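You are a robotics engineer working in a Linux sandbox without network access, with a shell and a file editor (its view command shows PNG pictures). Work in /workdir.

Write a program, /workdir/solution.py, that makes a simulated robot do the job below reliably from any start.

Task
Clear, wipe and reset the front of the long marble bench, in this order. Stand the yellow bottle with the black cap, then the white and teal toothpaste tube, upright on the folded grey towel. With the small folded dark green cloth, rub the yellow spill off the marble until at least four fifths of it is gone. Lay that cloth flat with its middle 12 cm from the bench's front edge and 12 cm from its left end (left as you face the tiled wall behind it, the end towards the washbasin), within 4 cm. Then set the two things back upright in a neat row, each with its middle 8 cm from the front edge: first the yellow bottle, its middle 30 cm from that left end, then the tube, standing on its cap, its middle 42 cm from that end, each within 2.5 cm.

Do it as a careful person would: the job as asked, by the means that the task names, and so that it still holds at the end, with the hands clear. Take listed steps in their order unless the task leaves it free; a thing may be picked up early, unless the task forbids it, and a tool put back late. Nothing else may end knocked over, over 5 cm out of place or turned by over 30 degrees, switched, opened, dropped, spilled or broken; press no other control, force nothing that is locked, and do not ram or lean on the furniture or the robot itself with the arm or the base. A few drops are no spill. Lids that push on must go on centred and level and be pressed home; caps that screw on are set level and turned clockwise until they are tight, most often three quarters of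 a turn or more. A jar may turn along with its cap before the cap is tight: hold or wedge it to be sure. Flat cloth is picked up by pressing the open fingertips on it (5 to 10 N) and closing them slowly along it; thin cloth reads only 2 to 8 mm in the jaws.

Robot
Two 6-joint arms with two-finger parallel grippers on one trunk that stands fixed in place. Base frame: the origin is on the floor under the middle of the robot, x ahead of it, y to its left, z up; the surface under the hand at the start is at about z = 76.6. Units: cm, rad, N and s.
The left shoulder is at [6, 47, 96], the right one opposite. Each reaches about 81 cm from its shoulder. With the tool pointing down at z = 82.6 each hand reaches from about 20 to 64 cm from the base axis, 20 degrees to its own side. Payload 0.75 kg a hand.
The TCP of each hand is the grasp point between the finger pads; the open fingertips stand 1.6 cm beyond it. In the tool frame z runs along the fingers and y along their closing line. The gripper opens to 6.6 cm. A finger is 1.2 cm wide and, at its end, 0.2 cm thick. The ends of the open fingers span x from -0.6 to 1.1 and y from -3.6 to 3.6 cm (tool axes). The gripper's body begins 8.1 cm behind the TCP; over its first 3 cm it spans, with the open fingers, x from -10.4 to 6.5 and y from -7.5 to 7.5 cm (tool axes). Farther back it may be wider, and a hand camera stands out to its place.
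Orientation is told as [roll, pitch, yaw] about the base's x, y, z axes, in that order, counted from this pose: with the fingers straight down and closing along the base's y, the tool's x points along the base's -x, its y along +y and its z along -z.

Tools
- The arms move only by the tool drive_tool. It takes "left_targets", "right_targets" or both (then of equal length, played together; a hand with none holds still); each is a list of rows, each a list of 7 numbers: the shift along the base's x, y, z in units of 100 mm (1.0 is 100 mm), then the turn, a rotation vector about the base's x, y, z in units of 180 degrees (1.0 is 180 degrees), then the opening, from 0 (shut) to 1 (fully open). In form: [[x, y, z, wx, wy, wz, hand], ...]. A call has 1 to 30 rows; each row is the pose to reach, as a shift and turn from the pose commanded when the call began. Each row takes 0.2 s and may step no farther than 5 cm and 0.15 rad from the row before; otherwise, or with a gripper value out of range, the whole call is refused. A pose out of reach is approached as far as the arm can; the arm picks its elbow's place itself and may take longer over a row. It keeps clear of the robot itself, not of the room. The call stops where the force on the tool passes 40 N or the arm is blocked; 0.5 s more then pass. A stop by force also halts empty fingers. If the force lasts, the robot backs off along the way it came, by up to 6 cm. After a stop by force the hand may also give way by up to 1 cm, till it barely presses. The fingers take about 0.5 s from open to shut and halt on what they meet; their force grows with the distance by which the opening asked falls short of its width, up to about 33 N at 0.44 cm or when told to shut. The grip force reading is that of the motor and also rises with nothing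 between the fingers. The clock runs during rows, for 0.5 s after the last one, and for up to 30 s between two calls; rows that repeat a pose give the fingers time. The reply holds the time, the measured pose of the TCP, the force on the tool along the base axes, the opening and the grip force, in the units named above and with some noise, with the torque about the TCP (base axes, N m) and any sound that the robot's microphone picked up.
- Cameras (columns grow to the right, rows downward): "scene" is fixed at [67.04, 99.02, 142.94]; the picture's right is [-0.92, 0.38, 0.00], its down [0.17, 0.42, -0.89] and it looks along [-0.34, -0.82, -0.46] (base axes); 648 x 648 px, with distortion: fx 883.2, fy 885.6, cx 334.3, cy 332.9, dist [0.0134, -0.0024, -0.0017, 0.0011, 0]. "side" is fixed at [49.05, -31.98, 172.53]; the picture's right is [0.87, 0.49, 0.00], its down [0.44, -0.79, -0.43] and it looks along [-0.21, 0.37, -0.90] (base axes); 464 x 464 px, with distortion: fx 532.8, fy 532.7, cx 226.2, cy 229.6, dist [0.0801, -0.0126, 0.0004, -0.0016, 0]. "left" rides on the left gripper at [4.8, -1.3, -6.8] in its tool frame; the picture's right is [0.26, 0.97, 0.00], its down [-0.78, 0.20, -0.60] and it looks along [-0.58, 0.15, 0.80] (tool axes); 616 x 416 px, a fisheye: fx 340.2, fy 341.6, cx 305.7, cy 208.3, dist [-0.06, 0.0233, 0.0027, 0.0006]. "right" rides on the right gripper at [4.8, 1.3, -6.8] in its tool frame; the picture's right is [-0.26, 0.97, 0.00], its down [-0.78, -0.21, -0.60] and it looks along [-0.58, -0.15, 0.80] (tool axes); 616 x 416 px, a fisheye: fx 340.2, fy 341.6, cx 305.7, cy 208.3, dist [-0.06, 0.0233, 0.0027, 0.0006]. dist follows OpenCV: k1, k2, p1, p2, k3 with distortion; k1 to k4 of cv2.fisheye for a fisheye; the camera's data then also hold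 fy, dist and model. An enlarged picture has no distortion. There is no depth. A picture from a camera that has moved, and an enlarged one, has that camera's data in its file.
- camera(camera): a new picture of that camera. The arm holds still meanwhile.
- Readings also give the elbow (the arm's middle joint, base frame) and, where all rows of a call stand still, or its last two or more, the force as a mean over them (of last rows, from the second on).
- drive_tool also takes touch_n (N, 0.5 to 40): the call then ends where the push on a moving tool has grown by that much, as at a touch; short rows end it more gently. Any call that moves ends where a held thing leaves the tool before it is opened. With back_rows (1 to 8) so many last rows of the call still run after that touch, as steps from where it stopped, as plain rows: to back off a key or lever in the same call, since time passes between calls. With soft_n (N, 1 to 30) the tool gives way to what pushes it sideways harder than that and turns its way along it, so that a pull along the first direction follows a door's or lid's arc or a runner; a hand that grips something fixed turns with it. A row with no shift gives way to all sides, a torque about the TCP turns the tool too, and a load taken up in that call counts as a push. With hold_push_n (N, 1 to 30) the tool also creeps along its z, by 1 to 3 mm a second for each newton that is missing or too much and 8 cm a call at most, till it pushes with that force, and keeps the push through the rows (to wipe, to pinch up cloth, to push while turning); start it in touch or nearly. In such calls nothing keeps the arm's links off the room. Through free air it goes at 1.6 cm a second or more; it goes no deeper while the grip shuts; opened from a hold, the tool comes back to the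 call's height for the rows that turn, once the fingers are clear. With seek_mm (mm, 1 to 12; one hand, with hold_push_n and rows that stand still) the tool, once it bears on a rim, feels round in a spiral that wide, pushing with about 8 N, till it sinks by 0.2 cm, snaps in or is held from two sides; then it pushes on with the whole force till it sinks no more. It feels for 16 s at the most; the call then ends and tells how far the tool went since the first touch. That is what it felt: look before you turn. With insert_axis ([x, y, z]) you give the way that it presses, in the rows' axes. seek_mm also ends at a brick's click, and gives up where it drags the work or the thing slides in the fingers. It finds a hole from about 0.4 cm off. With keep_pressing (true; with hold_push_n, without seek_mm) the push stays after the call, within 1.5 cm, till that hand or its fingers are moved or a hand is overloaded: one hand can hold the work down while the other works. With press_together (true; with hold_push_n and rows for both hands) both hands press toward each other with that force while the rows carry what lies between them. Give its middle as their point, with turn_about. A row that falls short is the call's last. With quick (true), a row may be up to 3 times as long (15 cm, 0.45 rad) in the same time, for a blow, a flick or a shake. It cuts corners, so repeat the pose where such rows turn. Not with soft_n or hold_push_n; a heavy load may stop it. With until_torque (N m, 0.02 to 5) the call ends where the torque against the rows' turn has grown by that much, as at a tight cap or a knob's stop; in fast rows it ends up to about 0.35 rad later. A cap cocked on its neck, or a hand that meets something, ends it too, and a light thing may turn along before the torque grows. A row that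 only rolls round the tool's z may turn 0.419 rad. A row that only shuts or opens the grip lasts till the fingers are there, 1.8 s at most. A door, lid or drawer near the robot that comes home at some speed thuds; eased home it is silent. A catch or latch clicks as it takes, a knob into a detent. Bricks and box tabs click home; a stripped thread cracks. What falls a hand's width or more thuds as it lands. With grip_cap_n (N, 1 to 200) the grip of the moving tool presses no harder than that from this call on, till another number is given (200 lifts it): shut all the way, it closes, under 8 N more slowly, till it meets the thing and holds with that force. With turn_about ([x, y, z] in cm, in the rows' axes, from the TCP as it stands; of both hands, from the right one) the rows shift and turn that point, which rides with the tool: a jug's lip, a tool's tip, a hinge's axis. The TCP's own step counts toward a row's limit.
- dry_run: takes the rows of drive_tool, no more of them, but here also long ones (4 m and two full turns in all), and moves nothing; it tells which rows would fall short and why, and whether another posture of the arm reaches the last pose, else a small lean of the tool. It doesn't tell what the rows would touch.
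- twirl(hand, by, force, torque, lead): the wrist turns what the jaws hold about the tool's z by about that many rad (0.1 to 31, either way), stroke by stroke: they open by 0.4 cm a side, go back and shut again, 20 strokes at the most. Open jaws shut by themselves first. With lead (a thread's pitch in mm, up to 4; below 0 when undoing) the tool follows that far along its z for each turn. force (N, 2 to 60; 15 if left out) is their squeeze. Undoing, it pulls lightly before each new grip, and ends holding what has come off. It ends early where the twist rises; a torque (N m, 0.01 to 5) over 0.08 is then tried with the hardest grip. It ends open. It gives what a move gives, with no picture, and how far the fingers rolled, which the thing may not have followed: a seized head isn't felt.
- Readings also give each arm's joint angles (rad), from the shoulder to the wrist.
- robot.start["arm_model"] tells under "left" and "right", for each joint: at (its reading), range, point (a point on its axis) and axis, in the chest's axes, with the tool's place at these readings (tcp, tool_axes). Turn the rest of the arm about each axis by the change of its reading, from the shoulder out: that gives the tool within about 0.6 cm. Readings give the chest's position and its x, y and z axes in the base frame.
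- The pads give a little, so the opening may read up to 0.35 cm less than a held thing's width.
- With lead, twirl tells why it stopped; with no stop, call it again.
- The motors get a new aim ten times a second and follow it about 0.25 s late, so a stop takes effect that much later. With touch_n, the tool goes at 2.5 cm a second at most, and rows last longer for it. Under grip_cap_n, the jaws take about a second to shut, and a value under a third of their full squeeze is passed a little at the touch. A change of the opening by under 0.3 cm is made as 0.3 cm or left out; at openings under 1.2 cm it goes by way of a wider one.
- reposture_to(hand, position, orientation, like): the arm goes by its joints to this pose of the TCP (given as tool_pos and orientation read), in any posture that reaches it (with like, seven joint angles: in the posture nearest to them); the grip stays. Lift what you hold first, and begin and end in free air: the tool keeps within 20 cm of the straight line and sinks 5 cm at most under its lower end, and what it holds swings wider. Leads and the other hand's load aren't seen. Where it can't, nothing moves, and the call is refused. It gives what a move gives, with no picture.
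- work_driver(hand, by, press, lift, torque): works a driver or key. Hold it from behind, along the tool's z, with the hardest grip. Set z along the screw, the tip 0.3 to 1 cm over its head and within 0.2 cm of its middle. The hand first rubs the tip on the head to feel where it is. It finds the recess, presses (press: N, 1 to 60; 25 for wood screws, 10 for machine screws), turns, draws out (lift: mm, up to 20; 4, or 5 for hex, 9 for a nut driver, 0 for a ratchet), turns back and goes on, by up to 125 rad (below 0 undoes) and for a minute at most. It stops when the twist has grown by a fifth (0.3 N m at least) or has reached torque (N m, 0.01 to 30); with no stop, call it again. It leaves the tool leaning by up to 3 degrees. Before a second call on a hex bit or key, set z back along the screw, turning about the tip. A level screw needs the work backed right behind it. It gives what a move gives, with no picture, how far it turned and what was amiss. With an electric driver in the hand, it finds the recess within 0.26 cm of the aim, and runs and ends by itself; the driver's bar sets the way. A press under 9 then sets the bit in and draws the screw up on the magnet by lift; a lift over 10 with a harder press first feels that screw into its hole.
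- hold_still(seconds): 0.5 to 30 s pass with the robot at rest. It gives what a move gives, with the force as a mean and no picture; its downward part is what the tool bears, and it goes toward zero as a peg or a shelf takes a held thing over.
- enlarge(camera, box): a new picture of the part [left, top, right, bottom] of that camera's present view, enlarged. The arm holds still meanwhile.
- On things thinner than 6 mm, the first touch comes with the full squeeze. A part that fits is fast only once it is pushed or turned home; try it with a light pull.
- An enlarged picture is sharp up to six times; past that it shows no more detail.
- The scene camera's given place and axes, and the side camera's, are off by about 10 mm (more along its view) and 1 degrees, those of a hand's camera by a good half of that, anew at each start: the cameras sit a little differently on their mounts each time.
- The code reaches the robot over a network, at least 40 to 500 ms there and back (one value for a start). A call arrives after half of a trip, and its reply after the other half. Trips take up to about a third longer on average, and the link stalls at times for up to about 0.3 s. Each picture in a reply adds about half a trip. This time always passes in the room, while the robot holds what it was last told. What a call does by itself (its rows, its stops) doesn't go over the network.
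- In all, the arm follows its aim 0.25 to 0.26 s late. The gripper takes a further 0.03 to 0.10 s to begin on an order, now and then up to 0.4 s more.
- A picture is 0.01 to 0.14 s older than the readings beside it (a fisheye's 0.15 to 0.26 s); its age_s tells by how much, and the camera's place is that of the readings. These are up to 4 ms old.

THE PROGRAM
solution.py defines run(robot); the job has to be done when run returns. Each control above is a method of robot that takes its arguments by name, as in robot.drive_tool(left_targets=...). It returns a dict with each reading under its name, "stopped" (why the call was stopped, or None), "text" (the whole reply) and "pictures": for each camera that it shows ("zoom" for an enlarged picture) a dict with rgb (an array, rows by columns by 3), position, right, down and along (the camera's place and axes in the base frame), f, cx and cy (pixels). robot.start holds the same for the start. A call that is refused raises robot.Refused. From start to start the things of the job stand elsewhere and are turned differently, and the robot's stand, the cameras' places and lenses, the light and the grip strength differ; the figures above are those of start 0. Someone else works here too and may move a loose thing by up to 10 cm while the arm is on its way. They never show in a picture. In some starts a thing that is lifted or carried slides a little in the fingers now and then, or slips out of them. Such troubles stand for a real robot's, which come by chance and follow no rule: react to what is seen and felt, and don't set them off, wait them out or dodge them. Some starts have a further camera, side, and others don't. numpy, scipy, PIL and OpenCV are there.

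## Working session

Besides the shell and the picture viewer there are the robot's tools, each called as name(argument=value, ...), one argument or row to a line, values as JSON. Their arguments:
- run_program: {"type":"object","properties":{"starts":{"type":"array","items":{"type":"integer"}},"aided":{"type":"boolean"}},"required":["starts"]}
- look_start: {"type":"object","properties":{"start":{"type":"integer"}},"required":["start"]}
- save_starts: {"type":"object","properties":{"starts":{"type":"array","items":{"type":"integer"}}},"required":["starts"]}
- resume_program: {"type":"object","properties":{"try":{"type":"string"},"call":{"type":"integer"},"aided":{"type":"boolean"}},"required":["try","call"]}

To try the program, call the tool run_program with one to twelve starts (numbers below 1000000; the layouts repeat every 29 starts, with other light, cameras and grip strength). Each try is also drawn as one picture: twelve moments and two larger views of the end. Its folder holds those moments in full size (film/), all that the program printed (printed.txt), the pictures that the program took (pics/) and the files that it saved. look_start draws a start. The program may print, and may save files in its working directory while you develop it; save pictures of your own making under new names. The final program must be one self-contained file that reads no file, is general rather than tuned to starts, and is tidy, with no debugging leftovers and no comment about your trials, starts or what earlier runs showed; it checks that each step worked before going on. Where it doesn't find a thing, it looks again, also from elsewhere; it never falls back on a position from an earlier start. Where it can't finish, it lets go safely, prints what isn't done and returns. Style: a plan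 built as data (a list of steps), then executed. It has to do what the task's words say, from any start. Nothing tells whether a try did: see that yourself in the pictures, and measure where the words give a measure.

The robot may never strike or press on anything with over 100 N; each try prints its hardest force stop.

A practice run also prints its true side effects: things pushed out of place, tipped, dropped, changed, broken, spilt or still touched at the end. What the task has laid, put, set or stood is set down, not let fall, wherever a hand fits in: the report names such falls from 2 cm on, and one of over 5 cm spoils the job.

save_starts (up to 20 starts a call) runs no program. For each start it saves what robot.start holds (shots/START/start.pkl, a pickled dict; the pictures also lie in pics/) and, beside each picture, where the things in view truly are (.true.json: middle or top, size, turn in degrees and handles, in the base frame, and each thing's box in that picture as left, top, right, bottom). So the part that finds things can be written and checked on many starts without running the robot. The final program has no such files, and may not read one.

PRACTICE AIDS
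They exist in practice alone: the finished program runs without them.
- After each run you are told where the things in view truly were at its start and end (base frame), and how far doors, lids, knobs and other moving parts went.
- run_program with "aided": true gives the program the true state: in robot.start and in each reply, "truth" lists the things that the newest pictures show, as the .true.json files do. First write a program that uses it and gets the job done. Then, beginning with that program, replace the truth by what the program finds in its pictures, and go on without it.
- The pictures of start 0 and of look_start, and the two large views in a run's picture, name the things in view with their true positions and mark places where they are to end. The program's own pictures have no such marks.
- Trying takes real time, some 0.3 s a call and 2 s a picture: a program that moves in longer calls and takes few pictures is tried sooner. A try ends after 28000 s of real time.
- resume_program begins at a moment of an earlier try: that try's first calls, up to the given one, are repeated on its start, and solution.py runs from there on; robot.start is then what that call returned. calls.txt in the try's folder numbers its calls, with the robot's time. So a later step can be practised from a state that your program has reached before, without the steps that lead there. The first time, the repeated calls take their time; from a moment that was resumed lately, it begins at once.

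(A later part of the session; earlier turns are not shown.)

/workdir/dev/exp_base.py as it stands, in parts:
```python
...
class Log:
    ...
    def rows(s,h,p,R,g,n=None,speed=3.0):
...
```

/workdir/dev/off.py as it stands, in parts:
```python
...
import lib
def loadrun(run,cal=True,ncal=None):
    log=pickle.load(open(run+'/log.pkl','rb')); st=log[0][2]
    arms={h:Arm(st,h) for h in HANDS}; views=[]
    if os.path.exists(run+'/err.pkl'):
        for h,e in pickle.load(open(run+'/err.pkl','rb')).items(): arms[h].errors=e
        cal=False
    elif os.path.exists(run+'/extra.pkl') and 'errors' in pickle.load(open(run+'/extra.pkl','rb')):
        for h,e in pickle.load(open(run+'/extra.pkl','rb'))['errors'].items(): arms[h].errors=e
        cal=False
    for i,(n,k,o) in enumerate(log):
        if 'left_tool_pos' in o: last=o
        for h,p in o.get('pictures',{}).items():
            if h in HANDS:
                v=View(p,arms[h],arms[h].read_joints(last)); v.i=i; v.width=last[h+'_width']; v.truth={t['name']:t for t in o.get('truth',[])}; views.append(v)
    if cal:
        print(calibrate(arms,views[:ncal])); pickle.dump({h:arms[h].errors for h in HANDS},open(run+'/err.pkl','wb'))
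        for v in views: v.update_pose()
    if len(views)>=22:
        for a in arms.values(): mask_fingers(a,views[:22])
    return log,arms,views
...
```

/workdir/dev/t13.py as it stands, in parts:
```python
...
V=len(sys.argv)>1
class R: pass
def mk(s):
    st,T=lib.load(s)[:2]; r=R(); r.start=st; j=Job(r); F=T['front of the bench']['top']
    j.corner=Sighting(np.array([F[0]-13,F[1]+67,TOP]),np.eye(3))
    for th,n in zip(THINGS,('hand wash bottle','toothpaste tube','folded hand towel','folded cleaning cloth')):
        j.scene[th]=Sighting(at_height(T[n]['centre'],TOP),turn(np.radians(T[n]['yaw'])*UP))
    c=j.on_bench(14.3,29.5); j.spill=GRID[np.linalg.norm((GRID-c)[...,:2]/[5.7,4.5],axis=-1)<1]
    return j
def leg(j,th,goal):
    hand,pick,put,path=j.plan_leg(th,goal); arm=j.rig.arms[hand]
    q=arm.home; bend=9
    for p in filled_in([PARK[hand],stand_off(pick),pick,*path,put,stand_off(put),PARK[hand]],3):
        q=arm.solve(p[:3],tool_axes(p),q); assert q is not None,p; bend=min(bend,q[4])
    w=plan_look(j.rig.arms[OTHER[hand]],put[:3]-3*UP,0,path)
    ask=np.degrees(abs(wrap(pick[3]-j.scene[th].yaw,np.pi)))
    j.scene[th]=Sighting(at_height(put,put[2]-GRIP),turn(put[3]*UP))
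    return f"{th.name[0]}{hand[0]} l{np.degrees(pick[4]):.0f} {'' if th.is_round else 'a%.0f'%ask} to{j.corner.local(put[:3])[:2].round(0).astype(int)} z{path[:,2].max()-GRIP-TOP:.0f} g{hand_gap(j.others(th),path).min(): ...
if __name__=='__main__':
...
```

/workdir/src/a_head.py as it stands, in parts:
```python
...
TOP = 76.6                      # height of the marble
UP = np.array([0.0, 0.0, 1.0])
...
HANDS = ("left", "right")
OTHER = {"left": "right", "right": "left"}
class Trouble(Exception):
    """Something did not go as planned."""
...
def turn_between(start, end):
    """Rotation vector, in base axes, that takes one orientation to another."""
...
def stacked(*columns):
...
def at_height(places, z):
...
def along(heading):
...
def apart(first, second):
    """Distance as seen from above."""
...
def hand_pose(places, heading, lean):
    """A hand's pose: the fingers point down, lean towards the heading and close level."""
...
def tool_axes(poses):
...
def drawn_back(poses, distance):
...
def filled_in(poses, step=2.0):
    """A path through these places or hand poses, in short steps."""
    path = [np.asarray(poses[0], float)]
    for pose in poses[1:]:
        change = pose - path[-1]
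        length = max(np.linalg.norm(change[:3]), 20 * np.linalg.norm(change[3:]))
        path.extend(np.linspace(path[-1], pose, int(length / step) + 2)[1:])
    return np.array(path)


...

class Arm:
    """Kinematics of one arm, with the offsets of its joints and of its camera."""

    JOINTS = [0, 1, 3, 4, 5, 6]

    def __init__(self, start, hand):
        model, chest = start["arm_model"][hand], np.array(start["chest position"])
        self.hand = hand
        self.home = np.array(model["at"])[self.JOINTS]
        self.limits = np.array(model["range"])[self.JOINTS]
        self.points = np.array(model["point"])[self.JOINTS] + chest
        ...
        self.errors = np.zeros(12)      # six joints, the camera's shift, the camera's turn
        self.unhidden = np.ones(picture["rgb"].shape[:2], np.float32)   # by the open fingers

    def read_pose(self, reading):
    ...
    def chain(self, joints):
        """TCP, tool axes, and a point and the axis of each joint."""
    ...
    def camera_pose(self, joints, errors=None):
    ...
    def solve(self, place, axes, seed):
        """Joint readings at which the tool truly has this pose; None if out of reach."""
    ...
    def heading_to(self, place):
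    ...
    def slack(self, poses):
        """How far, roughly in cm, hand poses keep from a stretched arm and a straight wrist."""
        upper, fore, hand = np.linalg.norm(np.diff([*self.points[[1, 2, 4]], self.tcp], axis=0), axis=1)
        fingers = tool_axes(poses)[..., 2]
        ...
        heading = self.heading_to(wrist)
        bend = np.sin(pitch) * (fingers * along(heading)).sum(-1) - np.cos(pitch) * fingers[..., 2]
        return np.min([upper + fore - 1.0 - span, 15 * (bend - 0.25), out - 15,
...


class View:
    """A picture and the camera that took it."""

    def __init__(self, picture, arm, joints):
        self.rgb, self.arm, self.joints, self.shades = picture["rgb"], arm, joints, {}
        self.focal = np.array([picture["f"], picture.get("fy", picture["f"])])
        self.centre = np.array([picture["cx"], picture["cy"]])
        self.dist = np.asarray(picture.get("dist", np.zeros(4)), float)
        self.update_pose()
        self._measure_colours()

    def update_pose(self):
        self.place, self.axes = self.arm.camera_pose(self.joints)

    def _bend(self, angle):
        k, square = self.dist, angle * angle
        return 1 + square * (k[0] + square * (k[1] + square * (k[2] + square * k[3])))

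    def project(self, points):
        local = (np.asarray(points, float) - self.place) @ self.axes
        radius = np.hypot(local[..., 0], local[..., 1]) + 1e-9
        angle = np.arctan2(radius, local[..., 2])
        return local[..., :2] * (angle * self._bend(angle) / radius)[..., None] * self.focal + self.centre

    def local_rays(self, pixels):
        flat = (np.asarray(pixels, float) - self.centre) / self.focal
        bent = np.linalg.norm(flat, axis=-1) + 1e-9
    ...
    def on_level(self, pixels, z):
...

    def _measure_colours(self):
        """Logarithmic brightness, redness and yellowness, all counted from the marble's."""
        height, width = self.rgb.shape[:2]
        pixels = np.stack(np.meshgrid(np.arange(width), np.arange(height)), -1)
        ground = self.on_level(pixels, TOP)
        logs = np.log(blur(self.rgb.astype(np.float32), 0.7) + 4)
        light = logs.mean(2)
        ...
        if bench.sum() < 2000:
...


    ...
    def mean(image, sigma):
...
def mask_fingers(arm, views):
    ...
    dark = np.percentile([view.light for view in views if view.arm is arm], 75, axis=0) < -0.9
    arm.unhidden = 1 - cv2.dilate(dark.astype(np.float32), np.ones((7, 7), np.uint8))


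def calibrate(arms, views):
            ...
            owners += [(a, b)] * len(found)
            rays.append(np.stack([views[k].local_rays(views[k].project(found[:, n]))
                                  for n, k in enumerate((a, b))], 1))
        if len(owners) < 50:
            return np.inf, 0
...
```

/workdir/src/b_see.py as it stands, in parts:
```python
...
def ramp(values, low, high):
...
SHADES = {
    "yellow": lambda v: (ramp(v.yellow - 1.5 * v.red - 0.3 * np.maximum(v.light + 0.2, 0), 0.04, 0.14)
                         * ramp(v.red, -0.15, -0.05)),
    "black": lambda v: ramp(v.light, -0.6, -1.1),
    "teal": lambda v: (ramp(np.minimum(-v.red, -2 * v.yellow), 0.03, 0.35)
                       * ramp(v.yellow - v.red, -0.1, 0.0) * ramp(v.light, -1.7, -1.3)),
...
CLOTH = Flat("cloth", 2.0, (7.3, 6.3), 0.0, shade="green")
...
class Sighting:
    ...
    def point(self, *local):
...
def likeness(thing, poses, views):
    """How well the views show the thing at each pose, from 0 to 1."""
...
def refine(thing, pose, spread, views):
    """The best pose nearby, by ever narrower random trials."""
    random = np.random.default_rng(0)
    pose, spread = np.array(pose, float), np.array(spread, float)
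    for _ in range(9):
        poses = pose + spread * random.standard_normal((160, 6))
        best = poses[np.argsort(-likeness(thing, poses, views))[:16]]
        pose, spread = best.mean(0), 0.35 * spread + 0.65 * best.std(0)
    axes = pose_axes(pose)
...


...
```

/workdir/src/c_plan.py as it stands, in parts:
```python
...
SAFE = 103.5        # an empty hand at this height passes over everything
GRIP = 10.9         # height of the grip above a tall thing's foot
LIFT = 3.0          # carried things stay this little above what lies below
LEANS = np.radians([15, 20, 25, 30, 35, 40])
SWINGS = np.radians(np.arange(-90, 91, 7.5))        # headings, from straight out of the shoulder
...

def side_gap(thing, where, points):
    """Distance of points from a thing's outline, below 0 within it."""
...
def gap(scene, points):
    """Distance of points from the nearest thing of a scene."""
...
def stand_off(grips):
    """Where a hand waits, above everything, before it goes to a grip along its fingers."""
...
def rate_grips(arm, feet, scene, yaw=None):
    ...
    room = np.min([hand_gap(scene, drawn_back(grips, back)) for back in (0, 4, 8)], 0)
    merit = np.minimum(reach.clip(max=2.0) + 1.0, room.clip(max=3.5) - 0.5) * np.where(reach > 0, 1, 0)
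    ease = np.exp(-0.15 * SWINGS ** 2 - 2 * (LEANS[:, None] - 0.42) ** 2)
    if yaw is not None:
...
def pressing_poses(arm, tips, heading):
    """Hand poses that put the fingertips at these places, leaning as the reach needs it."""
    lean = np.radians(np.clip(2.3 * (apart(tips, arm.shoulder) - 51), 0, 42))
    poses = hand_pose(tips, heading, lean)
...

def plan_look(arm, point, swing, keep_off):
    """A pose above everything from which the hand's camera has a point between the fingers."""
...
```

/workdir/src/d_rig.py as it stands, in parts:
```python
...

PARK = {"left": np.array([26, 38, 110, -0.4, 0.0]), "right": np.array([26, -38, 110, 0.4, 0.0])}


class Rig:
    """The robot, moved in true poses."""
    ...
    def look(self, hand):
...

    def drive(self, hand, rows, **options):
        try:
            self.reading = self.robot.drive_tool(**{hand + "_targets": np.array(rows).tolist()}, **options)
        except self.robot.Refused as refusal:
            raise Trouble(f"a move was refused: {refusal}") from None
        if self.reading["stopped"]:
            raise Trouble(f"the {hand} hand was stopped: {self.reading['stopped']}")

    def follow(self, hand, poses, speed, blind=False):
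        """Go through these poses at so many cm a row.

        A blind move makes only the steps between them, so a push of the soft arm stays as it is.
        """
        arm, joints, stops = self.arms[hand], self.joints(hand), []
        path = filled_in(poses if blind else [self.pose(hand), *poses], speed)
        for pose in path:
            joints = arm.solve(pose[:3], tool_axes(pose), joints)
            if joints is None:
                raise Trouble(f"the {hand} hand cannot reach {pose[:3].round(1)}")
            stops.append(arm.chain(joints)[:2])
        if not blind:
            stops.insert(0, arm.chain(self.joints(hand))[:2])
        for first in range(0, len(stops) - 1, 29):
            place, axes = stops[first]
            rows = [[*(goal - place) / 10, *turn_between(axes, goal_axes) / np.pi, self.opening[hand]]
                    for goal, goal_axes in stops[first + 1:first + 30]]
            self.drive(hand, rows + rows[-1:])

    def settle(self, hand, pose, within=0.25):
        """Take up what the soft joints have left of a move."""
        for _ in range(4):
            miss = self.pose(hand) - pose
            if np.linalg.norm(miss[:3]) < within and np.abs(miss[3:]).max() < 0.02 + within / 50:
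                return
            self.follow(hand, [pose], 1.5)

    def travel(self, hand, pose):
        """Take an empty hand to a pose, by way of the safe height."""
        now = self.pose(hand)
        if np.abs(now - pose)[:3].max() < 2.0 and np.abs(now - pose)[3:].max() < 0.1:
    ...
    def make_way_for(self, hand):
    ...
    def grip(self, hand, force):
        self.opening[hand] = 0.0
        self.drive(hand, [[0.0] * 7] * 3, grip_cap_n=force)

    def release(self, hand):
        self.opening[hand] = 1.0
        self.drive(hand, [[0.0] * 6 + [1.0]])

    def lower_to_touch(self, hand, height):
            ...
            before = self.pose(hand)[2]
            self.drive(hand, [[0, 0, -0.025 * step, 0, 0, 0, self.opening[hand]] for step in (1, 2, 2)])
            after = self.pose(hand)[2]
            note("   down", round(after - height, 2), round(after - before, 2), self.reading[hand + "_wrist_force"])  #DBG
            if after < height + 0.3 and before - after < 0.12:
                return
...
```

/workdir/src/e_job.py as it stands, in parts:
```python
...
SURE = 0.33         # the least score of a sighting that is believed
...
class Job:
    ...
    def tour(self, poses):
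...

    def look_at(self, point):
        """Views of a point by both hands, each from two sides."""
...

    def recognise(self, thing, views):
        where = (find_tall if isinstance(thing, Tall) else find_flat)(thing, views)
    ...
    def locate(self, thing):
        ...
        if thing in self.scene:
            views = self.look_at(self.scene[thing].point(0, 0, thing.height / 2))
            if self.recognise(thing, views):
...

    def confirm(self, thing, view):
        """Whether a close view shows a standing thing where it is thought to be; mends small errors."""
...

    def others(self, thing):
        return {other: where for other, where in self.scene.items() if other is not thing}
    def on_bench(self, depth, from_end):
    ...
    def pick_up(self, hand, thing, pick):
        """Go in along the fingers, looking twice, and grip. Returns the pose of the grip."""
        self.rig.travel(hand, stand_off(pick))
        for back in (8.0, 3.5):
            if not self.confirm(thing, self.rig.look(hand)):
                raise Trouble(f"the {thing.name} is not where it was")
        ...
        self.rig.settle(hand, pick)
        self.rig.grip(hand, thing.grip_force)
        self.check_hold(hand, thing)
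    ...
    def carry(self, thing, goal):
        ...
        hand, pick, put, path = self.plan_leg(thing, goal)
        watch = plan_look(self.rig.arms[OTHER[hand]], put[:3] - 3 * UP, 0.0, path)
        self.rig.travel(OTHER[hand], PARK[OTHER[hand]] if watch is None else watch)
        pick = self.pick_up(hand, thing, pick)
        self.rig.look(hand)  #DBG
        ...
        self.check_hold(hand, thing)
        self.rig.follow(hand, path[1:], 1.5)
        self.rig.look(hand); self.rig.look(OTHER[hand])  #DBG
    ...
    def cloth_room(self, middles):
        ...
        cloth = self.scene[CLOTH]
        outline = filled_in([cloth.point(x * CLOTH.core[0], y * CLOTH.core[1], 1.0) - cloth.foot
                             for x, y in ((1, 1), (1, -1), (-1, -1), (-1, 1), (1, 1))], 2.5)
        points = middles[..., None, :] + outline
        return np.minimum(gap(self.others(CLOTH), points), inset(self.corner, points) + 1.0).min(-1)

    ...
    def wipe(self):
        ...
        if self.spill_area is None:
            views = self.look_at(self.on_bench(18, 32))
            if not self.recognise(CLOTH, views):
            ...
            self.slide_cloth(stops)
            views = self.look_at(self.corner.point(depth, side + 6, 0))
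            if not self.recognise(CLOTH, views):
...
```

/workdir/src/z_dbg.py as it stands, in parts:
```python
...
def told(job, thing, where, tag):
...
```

View /workdir/dev/m.png

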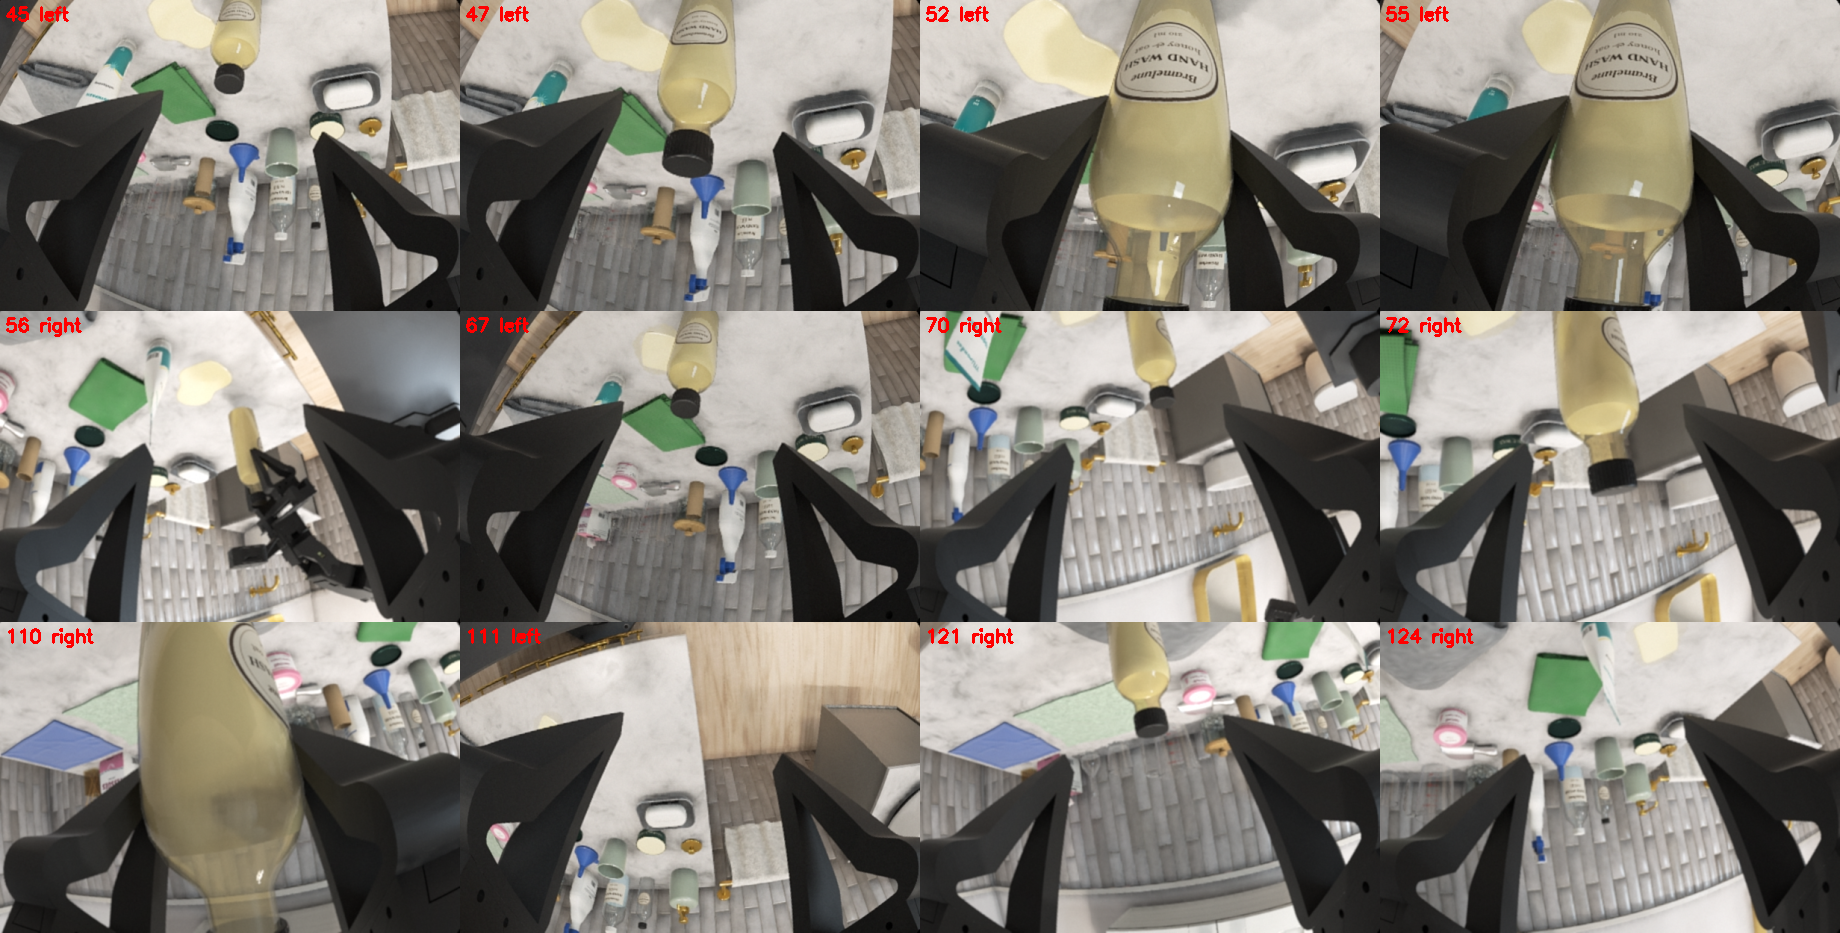

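```bash
cd /workdir && python - <<'E'
s=open('src/a_head.py').read()
# lens as its own class
old=s[s.index('class Arm:'):s.index('    JOINTS = [0')]
s=s.replace(old,'''class Lens:
    """The fisheye of a hand's camera. Points and rays are in the camera's axes."""

    def __init__(self, picture):
        self.focal = np.array([picture["f"], picture.get("fy", picture["f"])])
        self.centre = np.array([picture["cx"], picture["cy"]])
        self.dist = np.asarray(picture.get("dist", np.zeros(4)), float)
        self.unhidden = np.ones(picture["rgb"].shape[:2], np.float32)       # by the open fingers

    def _bend(self, angle):
        k, square = self.dist, angle * angle
        return 1 + square * (k[0] + square * (k[1] + square * (k[2] + square * k[3])))

    def pixels(self, points):
        radius = np.hypot(points[..., 0], points[..., 1]) + 1e-9
        angle = np.arctan2(radius, points[..., 2])
        return points[..., :2] * (angle * self._bend(angle) / radius)[..., None] * self.focal + self.centre

    def rays(self, pixels):
        flat = (pixels - self.centre) / self.focal
        bent = np.linalg.norm(flat, axis=-1) + 1e-9
        angle = bent
        for _ in range(5):
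            angle = bent / self._bend(angle)
        return np.concatenate([flat * (np.sin(angle) / bent)[..., None], np.cos(angle)[..., None]], -1)

    def sample(self, image, points):
        """Values of an image where a table of points is seen, 0 outside it."""
        return cv2.remap(image, self.pixels(points).astype(np.float32), None, cv2.INTER_LINEAR)


'''+old)
s=s.replace('''        self.unhidden = np.ones(picture["rgb"].shape[:2], np.float32)   # by the open fingers
''','''        self.lens = Lens(picture)
''')
old=s[s.index('        self.rgb, self.arm, self.joints, self.shades'):s.index('    def _measure_colours')]
s=s.replace(old,'''        self.rgb, self.arm, self.joints, self.shades = picture["rgb"], arm, joints, {}
        self.update_pose()
        self._measure_colours()

    def update_pose(self):
        self.place, self.axes = self.arm.camera_pose(self.joints)

    def rays_to(self, points):
        local = (points - self.place) @ self.axes
        return local / np.linalg.norm(local, axis=-1, keepdims=True)

    def sample(self, image, points):
        return self.arm.lens.sample(image, (points - self.place) @ self.axes)

    def shade_at(self, shade, points):
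        """How much of a shade is seen at a table of points, and which of them are in sight."""
        if shade not in self.shades:
            unhidden = self.arm.lens.unhidden
            self.shades[shade] = np.dstack([SHADES[shade](self) * unhidden, unhidden])
        return np.moveaxis(self.sample(self.shades[shade], points), -1, 0)

''')
s=s.replace('''        pixels = np.stack(np.meshgrid(np.arange(width), np.arange(height)), -1)
        ground = self.on_level(pixels, TOP)
''','''        rays = self.arm.lens.rays(stacked(*np.meshgrid(np.arange(width), np.arange(height)))) @ self.axes.T
        ground = self.place + rays * (TOP - self.place[2]) / np.minimum(rays[..., 2:], -1e-3)
''')
s=s.replace("    arm.unhidden = 1 -","    arm.lens.unhidden = 1 -")
s=s.replace('''            rays.append(np.stack([views[k].local_rays(views[k].project(found[:, n]))
                                  for n, k in enumerate((a, b))], 1))
''','''            rays.append(np.stack([views[a].rays_to(found[:, 0]), views[b].rays_to(found[:, 1])], 1))
''')
old=s[s.index('        bend = np.sin(pitch)'):s.index('class View')]
s=s.replace(old,'''        outward = (fingers * along(heading)).sum(-1)
        bend = np.arccos(np.clip(np.cos(pitch) * outward + np.sin(pitch) * fingers[..., 2], -1, 1))
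        downward = np.sin(pitch) * outward - np.cos(pitch) * fingers[..., 2]
        return np.min([0.95 * (upper + fore) - span, 15 * (bend - 0.25), 15 * (downward - 0.1), out - 14,
                       10 * (2.5 - np.abs(poses[..., 3] - heading))], 0)


''')
s=s.replace('''        """How far, roughly in cm, hand poses keep from a stretched arm and a straight wrist."""
''','''        """How far, roughly in cm, hand poses keep from a straight wrist and from a stretched arm.

        Near full stretch the joints' friction reads as a force that would stop the arm.
        """
''')
open('src/a_head.py','w').write(s)

s=open('src/b_see.py').read()
s=s.replace('''    """The best pose nearby, by ever narrower random trials."""
    random = np.random.default_rng(0)
    pose, spread = np.array(pose, float), np.array(spread, float)
    for _ in range(9):
        poses = pose + spread * random.standard_normal((160, 6))
        best = poses[np.argsort(-likeness(thing, poses, views))[:16]]
''','''    """The best pose nearby, by ever narrower random draws. What the views leave open stays as it is."""
    random = np.random.default_rng(0)
    pose, spread = np.array(pose, float), np.array(spread, float)
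    first, doubt = pose, spread + 1e-6
    for _ in range(9):
        poses = pose + spread * random.standard_normal((160, 6))
        cost = 0.01 * (((poses - first) / doubt) ** 2).sum(1) - likeness(thing, poses, views)
        best = poses[np.argsort(cost)[:16]]
''')
open('src/b_see.py','w').write(s)

s=open('src/c_plan.py').read()
old=s[s.index('def plan_look'):]
s=s.replace(old,'''def plan_look(arm, points, keep_off, swing=0.0):
    """A pose above everything, away from some places, that brings these points well into view."""
    middle = points.mean(0)
    distances, swings, leans = (grid.ravel() for grid in np.meshgrid(
        np.arange(4, 64, 4), np.arange(-1.2, 1.3, 0.15), np.arange(-0.1, 0.7, 0.1)))
    heading = arm.heading_to(middle) + swings
    poses = hand_pose(at_height(middle - distances[:, None] * along(heading), SAFE + 2), heading, leans)
    local = ((points - poses[:, None, :3]) @ tool_axes(poses) - arm.mount[0]) @ arm.mount[1]
    margin = cv2.distanceTransform(np.pad(arm.lens.unhidden[1:-1, 1:-1], 1).astype(np.uint8), cv2.DIST_L2, 3)
    in_view = ramp(arm.lens.sample(margin, local), 0, 40).mean(1)
    usable = (arm.slack(poses) > 0) & (poses[:, 0] > 18) & (apart(poses[:, None], keep_off).min(1) > 26)
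    merit = 100 * in_view - np.abs(distances - 16) - 25 * np.abs(swings - swing)
    return poses[usable][merit[usable].argmax()] if usable.any() else PARK[arm.hand]
''')
s=s.replace('''LEANS = np.radians([15, 20, 25, 30, 35, 40])''','''PARK = {"left": np.array([26, 38, 110, -0.4, 0.0]), "right": np.array([26, -38, 110, 0.4, 0.0])}
LEANS = np.radians([15, 20, 25, 30, 35, 40])''')
s=s.replace('''    merit = np.minimum(reach.clip(max=2.0) + 1.0, room.clip(max=3.5) - 0.5) * np.where(reach > 0, 1, 0)
''','''    merit = np.minimum(reach.clip(max=2.5) + 0.5, room.clip(max=3.5) - 0.5) * (reach > 0)
''')
s=s.replace('''    lean = np.radians(np.clip(2.3 * (apart(tips, arm.shoulder) - 51), 0, 42))''','''    lean = np.radians(np.clip(2.6 * (apart(tips, arm.shoulder) - 50), 0, 42))''')
open('src/c_plan.py','w').write(s)

s=open('src/d_rig.py').read()
s=s.replace('''PARK = {"left": np.array([26, 38, 110, -0.4, 0.0]), "right": np.array([26, -38, 110, 0.4, 0.0])}


''','')
old=s[s.index('    def drive(self'):s.index('    def settle')]
s=s.replace(old,'''    def drive(self, hand, rows, **options):
        """Returns whether the rows ran to their end; a stop by force does not count as trouble yet."""
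        try:
            self.reading = self.robot.drive_tool(**{hand + "_targets": np.array(rows).tolist()}, **options)
        except self.robot.Refused as refusal:
            raise Trouble(f"a move was refused: {refusal}") from None
        stopped = self.reading["stopped"]
        if stopped and "force" not in stopped:
            raise Trouble(f"the {hand} hand was stopped: {stopped}")
        return not stopped

    def follow(self, hand, poses, speed, stretch=29, blind=False):
        """Go through these poses at so many cm a row, taking up the lag after each stretch of rows.

        A blind move makes only the steps between the poses, so a push of the soft arm stays as it is.
        """
        arm, joints, stops = self.arms[hand], self.joints(hand), []
        for pose in filled_in(poses if blind else [self.pose(hand), *poses], speed):
            joints = arm.solve(pose[:3], tool_axes(pose), joints)
            if joints is None:
                raise Trouble(f"the {hand} hand cannot reach {pose[:3].round(1)}")
            stops.append(arm.chain(joints)[:2])
        done, halts = 0, 0
        while done < len(stops) - 1:
            ahead = stops[done:done + stretch + 1]
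            place, axes = ahead[0] if blind else arm.chain(self.joints(hand))[:2]
            steps = np.array([[*(goal - place) / 10, *turn_between(axes, goal_axes) / np.pi]
                              for goal, goal_axes in ahead + ahead[-1:]])
            steps -= np.outer(1 - ramp(np.arange(len(steps)), 0, min(3, len(steps) - 1)), steps[0])
            if self.drive(hand, np.c_[steps[1:], np.full(len(steps) - 1, self.opening[hand])]):
                done += stretch
                continue
            halts += 1
            if blind or halts > 2:
                raise Trouble(f"the {hand} hand meets too much force")
            place = arm.chain(self.joints(hand))[0]
            done += np.argmin([np.linalg.norm(goal - place) for goal, _ in ahead[:-1]])

''')
s=s.replace('''            self.drive(hand, [[0, 0, -0.025 * step, 0, 0, 0, self.opening[hand]] for step in (1, 2, 2)])
''','''            ran = self.drive(hand, [[0, 0, -0.025 * step, 0, 0, 0, self.opening[hand]] for step in (1, 2, 2)])
''').replace("if after < height + 0.3 and before - after < 0.12:","if after < height + 0.3 and (before - after < 0.12 or not ran):")
s=s.replace('''        self.drive(hand, [[0.0] * 7] * 3, grip_cap_n=force)
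''','''        any(self.drive(hand, [[0.0] * 7] * 3, grip_cap_n=force) for _ in range(3))
''').replace('''        self.drive(hand, [[0.0] * 6 + [1.0]])
''','''        any(self.drive(hand, [[0.0] * 6 + [1.0]]) for _ in range(3))
''')
open('src/d_rig.py','w').write(s)
s=open('src/a_head.py').read()
s=s.replace("20 * np.linalg.norm(change[3:])","25 * np.linalg.norm(change[3:])")
open('src/a_head.py','w').write(s)

s=open('src/e_job.py').read()
old=s[s.index('    def look_at'):s.index('    def recognise')]
s=s.replace(old,'''    def look_at(self, points):
        """Views of some points by both hands, each from two sides."""
        return self.tour({hand: [plan_look(arm, points, [PARK[OTHER[hand]]], swing) for swing in (-0.45, 0.45)]
                          for hand, arm in self.rig.arms.items()})

''')
s=s.replace("views = self.look_at(self.scene[thing].point(0, 0, thing.height / 2))","views = self.look_at(outline(thing, self.scene[thing]))")
old=s[s.index('    def confirm'):s.index('    def others')]
s=s.replace(old,'''    def confirm(self, thing):
        """Whether both hands' cameras show a standing thing where it is thought to be; mends small errors."""
        known = self.scene[thing]
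        spread = [0.5, 0.5, 0, 0, 0, 0 if thing.is_round else 0.3]
        where = refine(thing, known.pose(thing), spread, [self.rig.look(hand) for hand in HANDS])
        told(self, thing, where, "confirm")  #DBG
        if where.score < SURE or apart(where.foot, known.foot) > 1.8:
            return False
        self.scene[thing] = where
        return True

''')
old=s[s.index('        """Go in along the fingers, looking'):s.index('        self.rig.grip(hand, thing.grip_force)')]
s=s.replace(old,'''        """Look again from just above, go in along the fingers and grip. Returns the pose of the grip."""
        self.rig.travel(hand, stand_off(pick))
        self.rig.follow(hand, [drawn_back(pick, 10.0)], 1.5)
        if not self.confirm(thing):
            raise Trouble(f"the {thing.name} is not where it was")
        pick = hand_pose(self.scene[thing].foot + GRIP * UP, *pick[3:])
        self.rig.follow(hand, [drawn_back(pick, 7.0), pick], 1.2, stretch=3)
        self.rig.settle(hand, pick)
''')
s=s.replace("if not self.confirm(thing, self.rig.look(hand)):","if not self.confirm(thing):")
s=s.replace('''        watch = plan_look(self.rig.arms[OTHER[hand]], put[:3] - 3 * UP, 0.0, path)
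        self.rig.travel(OTHER[hand], PARK[OTHER[hand]] if watch is None else watch)
''','''        ends = np.array([end[:3] + (z - GRIP) * UP for end in (pick, put) for z in (0, 8, thing.height)])
        watch = plan_look(self.rig.arms[OTHER[hand]], ends, path)
        if apart(self.rig.pose(hand), watch) < 26:
            self.rig.make_way_for(OTHER[hand])
        self.rig.travel(OTHER[hand], watch)
''')
s=s.replace("self.rig.follow(hand, path[1:], 1.5)","self.rig.follow(hand, path[1:], 1.6, stretch=6)")
old=s[s.index('        outline = filled_in([cloth.point'):s.index('        return np.minimum(gap(self.others(CLOTH)')]
s=s.replace(old,'''        points = middles[..., None, :] + outline(CLOTH, cloth) - cloth.foot
''')
s=s.replace("views = self.look_at(self.on_bench(18, 32))","views = self.look_at(np.vstack([outline(CLOTH, self.scene[CLOTH]), self.spill[::60]]))")
s=s.replace("views = self.look_at(self.corner.point(depth, side + 6, 0))","views = self.look_at(np.vstack([outline(CLOTH, self.scene[CLOTH]), filled_in(stops, 8.0)]))")
open('src/e_job.py','w').write(s)
s=open('src/c_plan.py').read()
s=s.replace('''def side_gap(''','''def outline(thing, where):
    """Points along a tall thing, or round a flat one."""
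    if isinstance(thing, Tall):
        return filled_in([where.foot, where.point(0, 0, thing.height)], 5.0)
    return filled_in([where.point(x * thing.core[0], y * thing.core[1], thing.height / 2)
                      for x, y in ((1, 1), (1, -1), (-1, -1), (-1, 1), (1, 1))], 2.5)


def side_gap(''')
open('src/c_plan.py','w').write(s)
s=open('dev/t13.py').read()
s=s.replace("w=plan_look(j.rig.arms[OTHER[hand]],put[:3]-3*UP,0,path)","w=plan_look(j.rig.arms[OTHER[hand]],np.array([e[:3]+(z-GRIP)*UP for e in (pick,put) for z in (0,8,17)]),path)").replace("b{bend:.2f}","b{bend:.2f} e{elb:.2f}").replace("bend=9","bend=elb=9").replace("bend=min(bend,q[4])","bend=min(bend,q[4]); elb=min(elb,q[2])")
s=s.replace("    c=j.on_bench","    for h in HANDS: j.rig.arms[h].lens.unhidden=MASK[h]\n    c=j.on_bench").replace("class R: pass","class R: pass\nMASK={h:a.lens.unhidden for h,a in loadrun('/workdir/runs/004_start1')[1].items()}")
open('dev/t13.py','w').write(s)
s=open('dev/off.py').read()
s=s.replace("def loadrun","View.project=lambda v,P: v.arm.lens.pixels((np.asarray(P,float)-v.place)@v.axes)\ndef loadrun")
open('dev/off.py','w').write(s)
E
./build.sh; python dev/t13.py | sed 's/to\[ */[/g; s/ b0\./ b./g' | cut -c1-230
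```

```text
1215 solution.py
0 bl l25  [7 -44] z3 g3.5 b.42 e1.07 w26 | br l25  [9 -71] z8 g4.0 b.58 e1.69 w53 | tr l30 a2 [9 -60] z8 g3.8 b.62 e1.36 w45 | br l35  [8 -30] z8 g0.9 b.47 e1.16 w28 | tr l25 a8 [8 -42] z8 g7.2 b.63 e1.59 w27 3s
1 bl l25  [6 -34] z3 g4.9 b.48 e1.83 w28 | br l30  [8 -70] z8 g3.2 b.47 e1.09 w61 | tr l35 a24 [12 -59] z8 g4.0 b.79 e1.10 w40 | br l40  [8 -30] z8 g3.3 b.38 e1.12 w26 | tr l25 a8 [8 -42] z8 g6.9 b.68 e1.37 w28 2s
2 bl l25  [7 -23] z3 g12.2 b.43 e1.88 w29 | br l35  [8 -67] z8 g3.6 b.67 e1.04 w74 | tr l40 a4 [16 -60] z8 g3.5 b.43 e1.24 w46 | br l20  [8 -30] z8 g4.1 b.69 e1.11 w26 | tr l25 a15 [8 -42] z8 g7.0 b.54 e1.45 w26 3s
3 bl l25  [7 -21] z3 g11.7 b.42 e1.88 w26 | br l40  [5 -57] z8 g3.5 b.43 e1.01 w62 | tr l30 a4 [16 -58] z8 g3.6 b.96 e1.26 w45 | br l25  [8 -30] z8 g4.3 b.59 e1.23 w28 | tr l25 a0 [8 -42] z8 g7.0 b.54 e1.58 w27 2s
4 bl l20  [7 -42] z3 g3.5 b.54 e1.20 w28 | br l25  [14 -66] z8 g3.8 b.60 e1.59 w53 | tr l30 a13 [13 -55] z8 g3.9 b.99 e1.07 w43 | br l35  [8 -30] z8 g2.6 b.44 e1.16 w26 | tr l25 a0 [8 -42] z8 g7.2 b.63 e1.45 w29 2s
5 bl l25  [7 -36] z3 g4.5 b.43 e1.85 w27 | br l25  [7 -63] z8 g3.4 b.59 e1.19 w53 | tr l30 a3 [18 -60] z8 g3.7 b.62 e1.15 w45 | br l35  [8 -30] z8 g4.8 b.42 e1.15 w28 | tr l25 a15 [8 -42] z8 g7.2 b.63 e1.35 w26 2s
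6 br l40  [11 -67] z8 g2.1 b.53 e0.96 w71 | tr l25 a1 [14 -57] z8 g3.8 b.95 e1.33 w44 | br l20  [8 -30] z8 g4.1 b.71 e1.40 w30 | tr l25 a8 [8 -42] z8 g6.9 b.48 e1.71 w28 1s
7 bl l25  [6 -23] z3 g11.5 b.46 e1.86 w28 | br l40  [5 -64] z8 g3.4 b.54 e1.05 w68 | tr l30 a6 [16 -61] z8 g3.7 b.62 e1.07 w46 | br l25  [8 -30] z8 g4.0 b.59 e1.08 w29 | tr l25 a15 [8 -42] z8 g6.8 b.59 e1.30 w30 4s
8 bl l25  [7 -23] z3 g10.9 b.43 e1.88 w29 | br l35  [12 -77] z8 g3.3 b.67 e1.04 w83 | tr l25 a1 [10 -67] z8 g4.0 b.85 e1.24 w53 | br l20  [8 -30] z8 g1.7 b.73 e1.11 w29 | tr l25 a0 [8 -42] z8 g7.0 b.54 e1.79 w28 5s
9 bl l25  [6 -23] z3 g11.2 b.46 e1.88 w29 | br l40  [16 -66] z8 g2.7 b.47 e1.05 w70 | tr l25 a13 [6 -60] z8 g4.3 b.61 e1.17 w40 | br l25  [8 -30] z8 g3.7 b.84 e1.08 w30 | tr l25 a0 [8 -42] z8 g6.8 b.59 e1.66 w28 3s
10 br l40  [12 -68] z8 g3.1 b.62 e1.00 w71 | tr l30 a0 [14 -57] z8 g3.9 b.91 e1.41 w45 | br l20  [8 -30] z8 g3.1 b.71 e1.40 w29 | tr l25 a0 [8 -42] z8 g6.9 b.48 e1.74 w28 1s
11 bl l25  [7 -23] z3 g11.2 b.43 e1.88 w28 | br l35  [13 -73] z8 g3.6 b.64 e1.04 w77 | tr l30 a3 [14 -62] z8 g3.9 b.99 e1.20 w47 | br l25  [8 -30] z8 g2.6 b.60 e1.23 w27 | tr l25 a0 [8 -42] z8 g7.0 b.54 e1.70 w30 4s
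12 bl l25  [7 -36] z3 g3.9 b.45 e1.85 w27 | br l25  [18 -69] z8 g3.5 b.62 e1.09 w62 | tr l25 a2 [8 -67] z8 g4.1 b.59 e1.25 w48 | br l30  [8 -30] z8 g3.5 b.73 e1.03 w28 | tr l25 a0 [8 -42] z8 g7.2 b.59 e1.59 w28 3s
13 bl l25  [7 -21] z3 g12.3 b.42 e1.88 w26 | br l40  [14 -70] z8 g3.3 b.55 e1.03 w77 | tr l25 a9 [8 -61] z8 g3.8 b.72 e1.18 w45 | br l25  [8 -30] z8 g3.0 b.67 e1.24 w28 | tr l25 a0 [8 -42] z8 g7.0 b.54 e1.79 w27 3s
14 bl l25  [8 -37] z3 g3.7 b.51 e1.44 w26 | br l20  [8 -62] z8 g3.5 b.72 e1.30 w51 | tr l30 a4 [19 -62] z8 g3.5 b.88 e1.16 w47 | br l25  [8 -30] z8 g5.8 b.60 e1.08 w30 | tr l25 a8 [8 -42] z8 g6.8 b.59 e1.26 w29 4s
15 bl l25  [7 -26] z3 g10.7 b.42 e1.88 w28 | br l40  [9 -75] z8 g2.8 b.63 e0.98 w76 | tr l30 a2 [14 -65] z8 g3.9 b.78 e1.28 w53 | br l35  [8 -30] z8 g3.6 b.61 e1.15 w30 | tr l25 a15 [8 -42] z8 g7.2 b.63 e1.58 w28 4s
16 bl l25  [7 -23] z3 g11.3 b.43 e1.88 w29 | br l35  [13 -72] z8 g3.6 b.63 e1.05 w76 | tr l30 a1 [8 -62] z8 g3.8 b.52 e1.49 w46 | br l25  [8 -30] z8 g3.4 b.63 e1.23 w28 | tr l25 a0 [8 -42] z8 g7.0 b.54 e1.79 w27 3s
17 bl l25  [6 -34] z3 g6.5 b.45 e1.83 w28 | br l35  [13 -69] z8 g3.5 b.44 e1.19 w62 | tr l30 a1 [14 -58] z8 g3.9 b.71 e1.23 w39 | br l40  [8 -30] z8 g3.3 b.47 e1.12 w29 | tr l25 a0 [8 -42] z8 g6.9 b.68 e1.34 w28 3s
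18 bl l25  [6 -34] z3 g4.9 b.48 e1.83 w28 | br l30  [12 -67] z8 g3.3 b.49 e1.09 w60 | tr l35 a24 [16 -57] z8 g3.6 b.79 e1.05 w44 | br l40  [8 -30] z8 g4.7 b.38 e1.12 w27 | tr l25 a8 [8 -42] z8 g6.9 b.68 e1.10 w28 3s
19 bl l25  [6 -25] z3 g10.4 b.48 e1.84 w28 | br l35  [18 -72] z8 g3.0 b.45 e1.06 w76 | tr l30 a12 [17 -61] z8 g4.0 b.63 e1.12 w46 | br l25  [8 -30] z8 g3.6 b.63 e1.08 w27 | tr l25 a0 [8 -42] z8 g6.8 b.59 e1.59 w30 4s
20 bl l25  [7 -36] z3 g3.8 b.43 e1.85 w27 | br l25  [10 -60] z8 g3.6 b.61 e1.27 w52 | tr l35 a1 [21 -57] z8 g3.7 b.72 e1.00 w46 | br l35  [8 -30] z8 g5.6 b.44 e1.16 w29 | tr l25 a8 [8 -42] z8 g7.2 b.62 e1.13 w26 4s
21 bl l25  [7 -23] z3 g11.8 b.43 e1.88 w28 | br l35  [9 -74] z8 g3.6 b.67 e1.04 w78 | tr l30 a13 [14 -65] z8 g3.8 b1.07 e1.09 w52 | br l20  [8 -30] z8 g4.0 b.78 e1.11 w27 | tr l25 a8 [8 -42] z8 g7.0 b.54 e1.69 w28 4s
22 no truth 'front of the bench'
23 bl l25  [7 -23] z3 g11.8 b.43 e1.88 w29 | br l35  [16 -72] z8 g3.5 b.44 e1.04 w77 | tr l25 a2 [11 -62] z8 g4.0 b.64 e1.54 w46 | br l25  [8 -30] z8 g3.0 b.67 e1.24 w27 | tr l25 a0 [8 -42] z8 g7.0 b.54 e1.79 w26 3s
24 bl l25  [7 -21] z3 g11.9 b.42 e1.88 w29 | br l40  [19 -68] z8 g2.6 b.47 e1.01 w76 | tr l25 a3 [8 -66] z8 g4.6 b.61 e1.30 w53 | br l25  [8 -30] z8 g3.5 b.77 e1.23 w28 | tr l25 a0 [8 -42] z8 g7.0 b.54 e1.79 w29 4s
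25 bl l25  [7 -36] z3 g3.8 b.42 e1.84 w27 | br l25  [7 -67] z8 g3.4 b.60 e1.09 w59 | tr l35 a1 [17 -64] z8 g3.6 b1.01 e1.13 w52 | br l35  [8 -30] z8 g5.7 b.46 e1.16 w26 | tr l25 a8 [8 -42] z8 g7.2 b.63 e1.48 w28 3s
26 bl l25  [6 -34] z3 g4.2 b.47 e1.83 w27 | br l30  [9 -68] z8 g2.9 b.48 e1.03 w61 | tr l35 a1 [14 -58] z8 g3.9 b.56 e1.05 w45 | br l40  [8 -30] z8 g3.3 b.47 e1.12 w27 | tr l25 a15 [8 -42] z8 g6.9 b.68 e1.25 w28 2s
27 bl l25  [6 -23] z3 g12.1 b.46 e1.86 w28 | br l40  [17 -69] z8 g3.6 b.47 e1.05 w75 | tr l30 a2 [14 -58] z8 g3.8 b.60 e1.43 w44 | br l25  [8 -30] z8 g2.8 b.63 e1.08 w29 | tr l25 a0 [8 -42] z8 g6.8 b.59 e1.66 w28 3s
28 bl l25  [7 -21] z3 g13.4 b.42 e1.88 w26 | br l40  [13 -77] z8 g2.9 b.55 e1.02 w84 | tr l25 a1 [15 -66] z8 g3.8 b.90 e1.35 w52 | br l20  [8 -30] z8 g4.2 b.71 e1.11 w29 | tr l25 a0 [8 -42] z8 g7.0 b.54 e1.76 w28 3s
```

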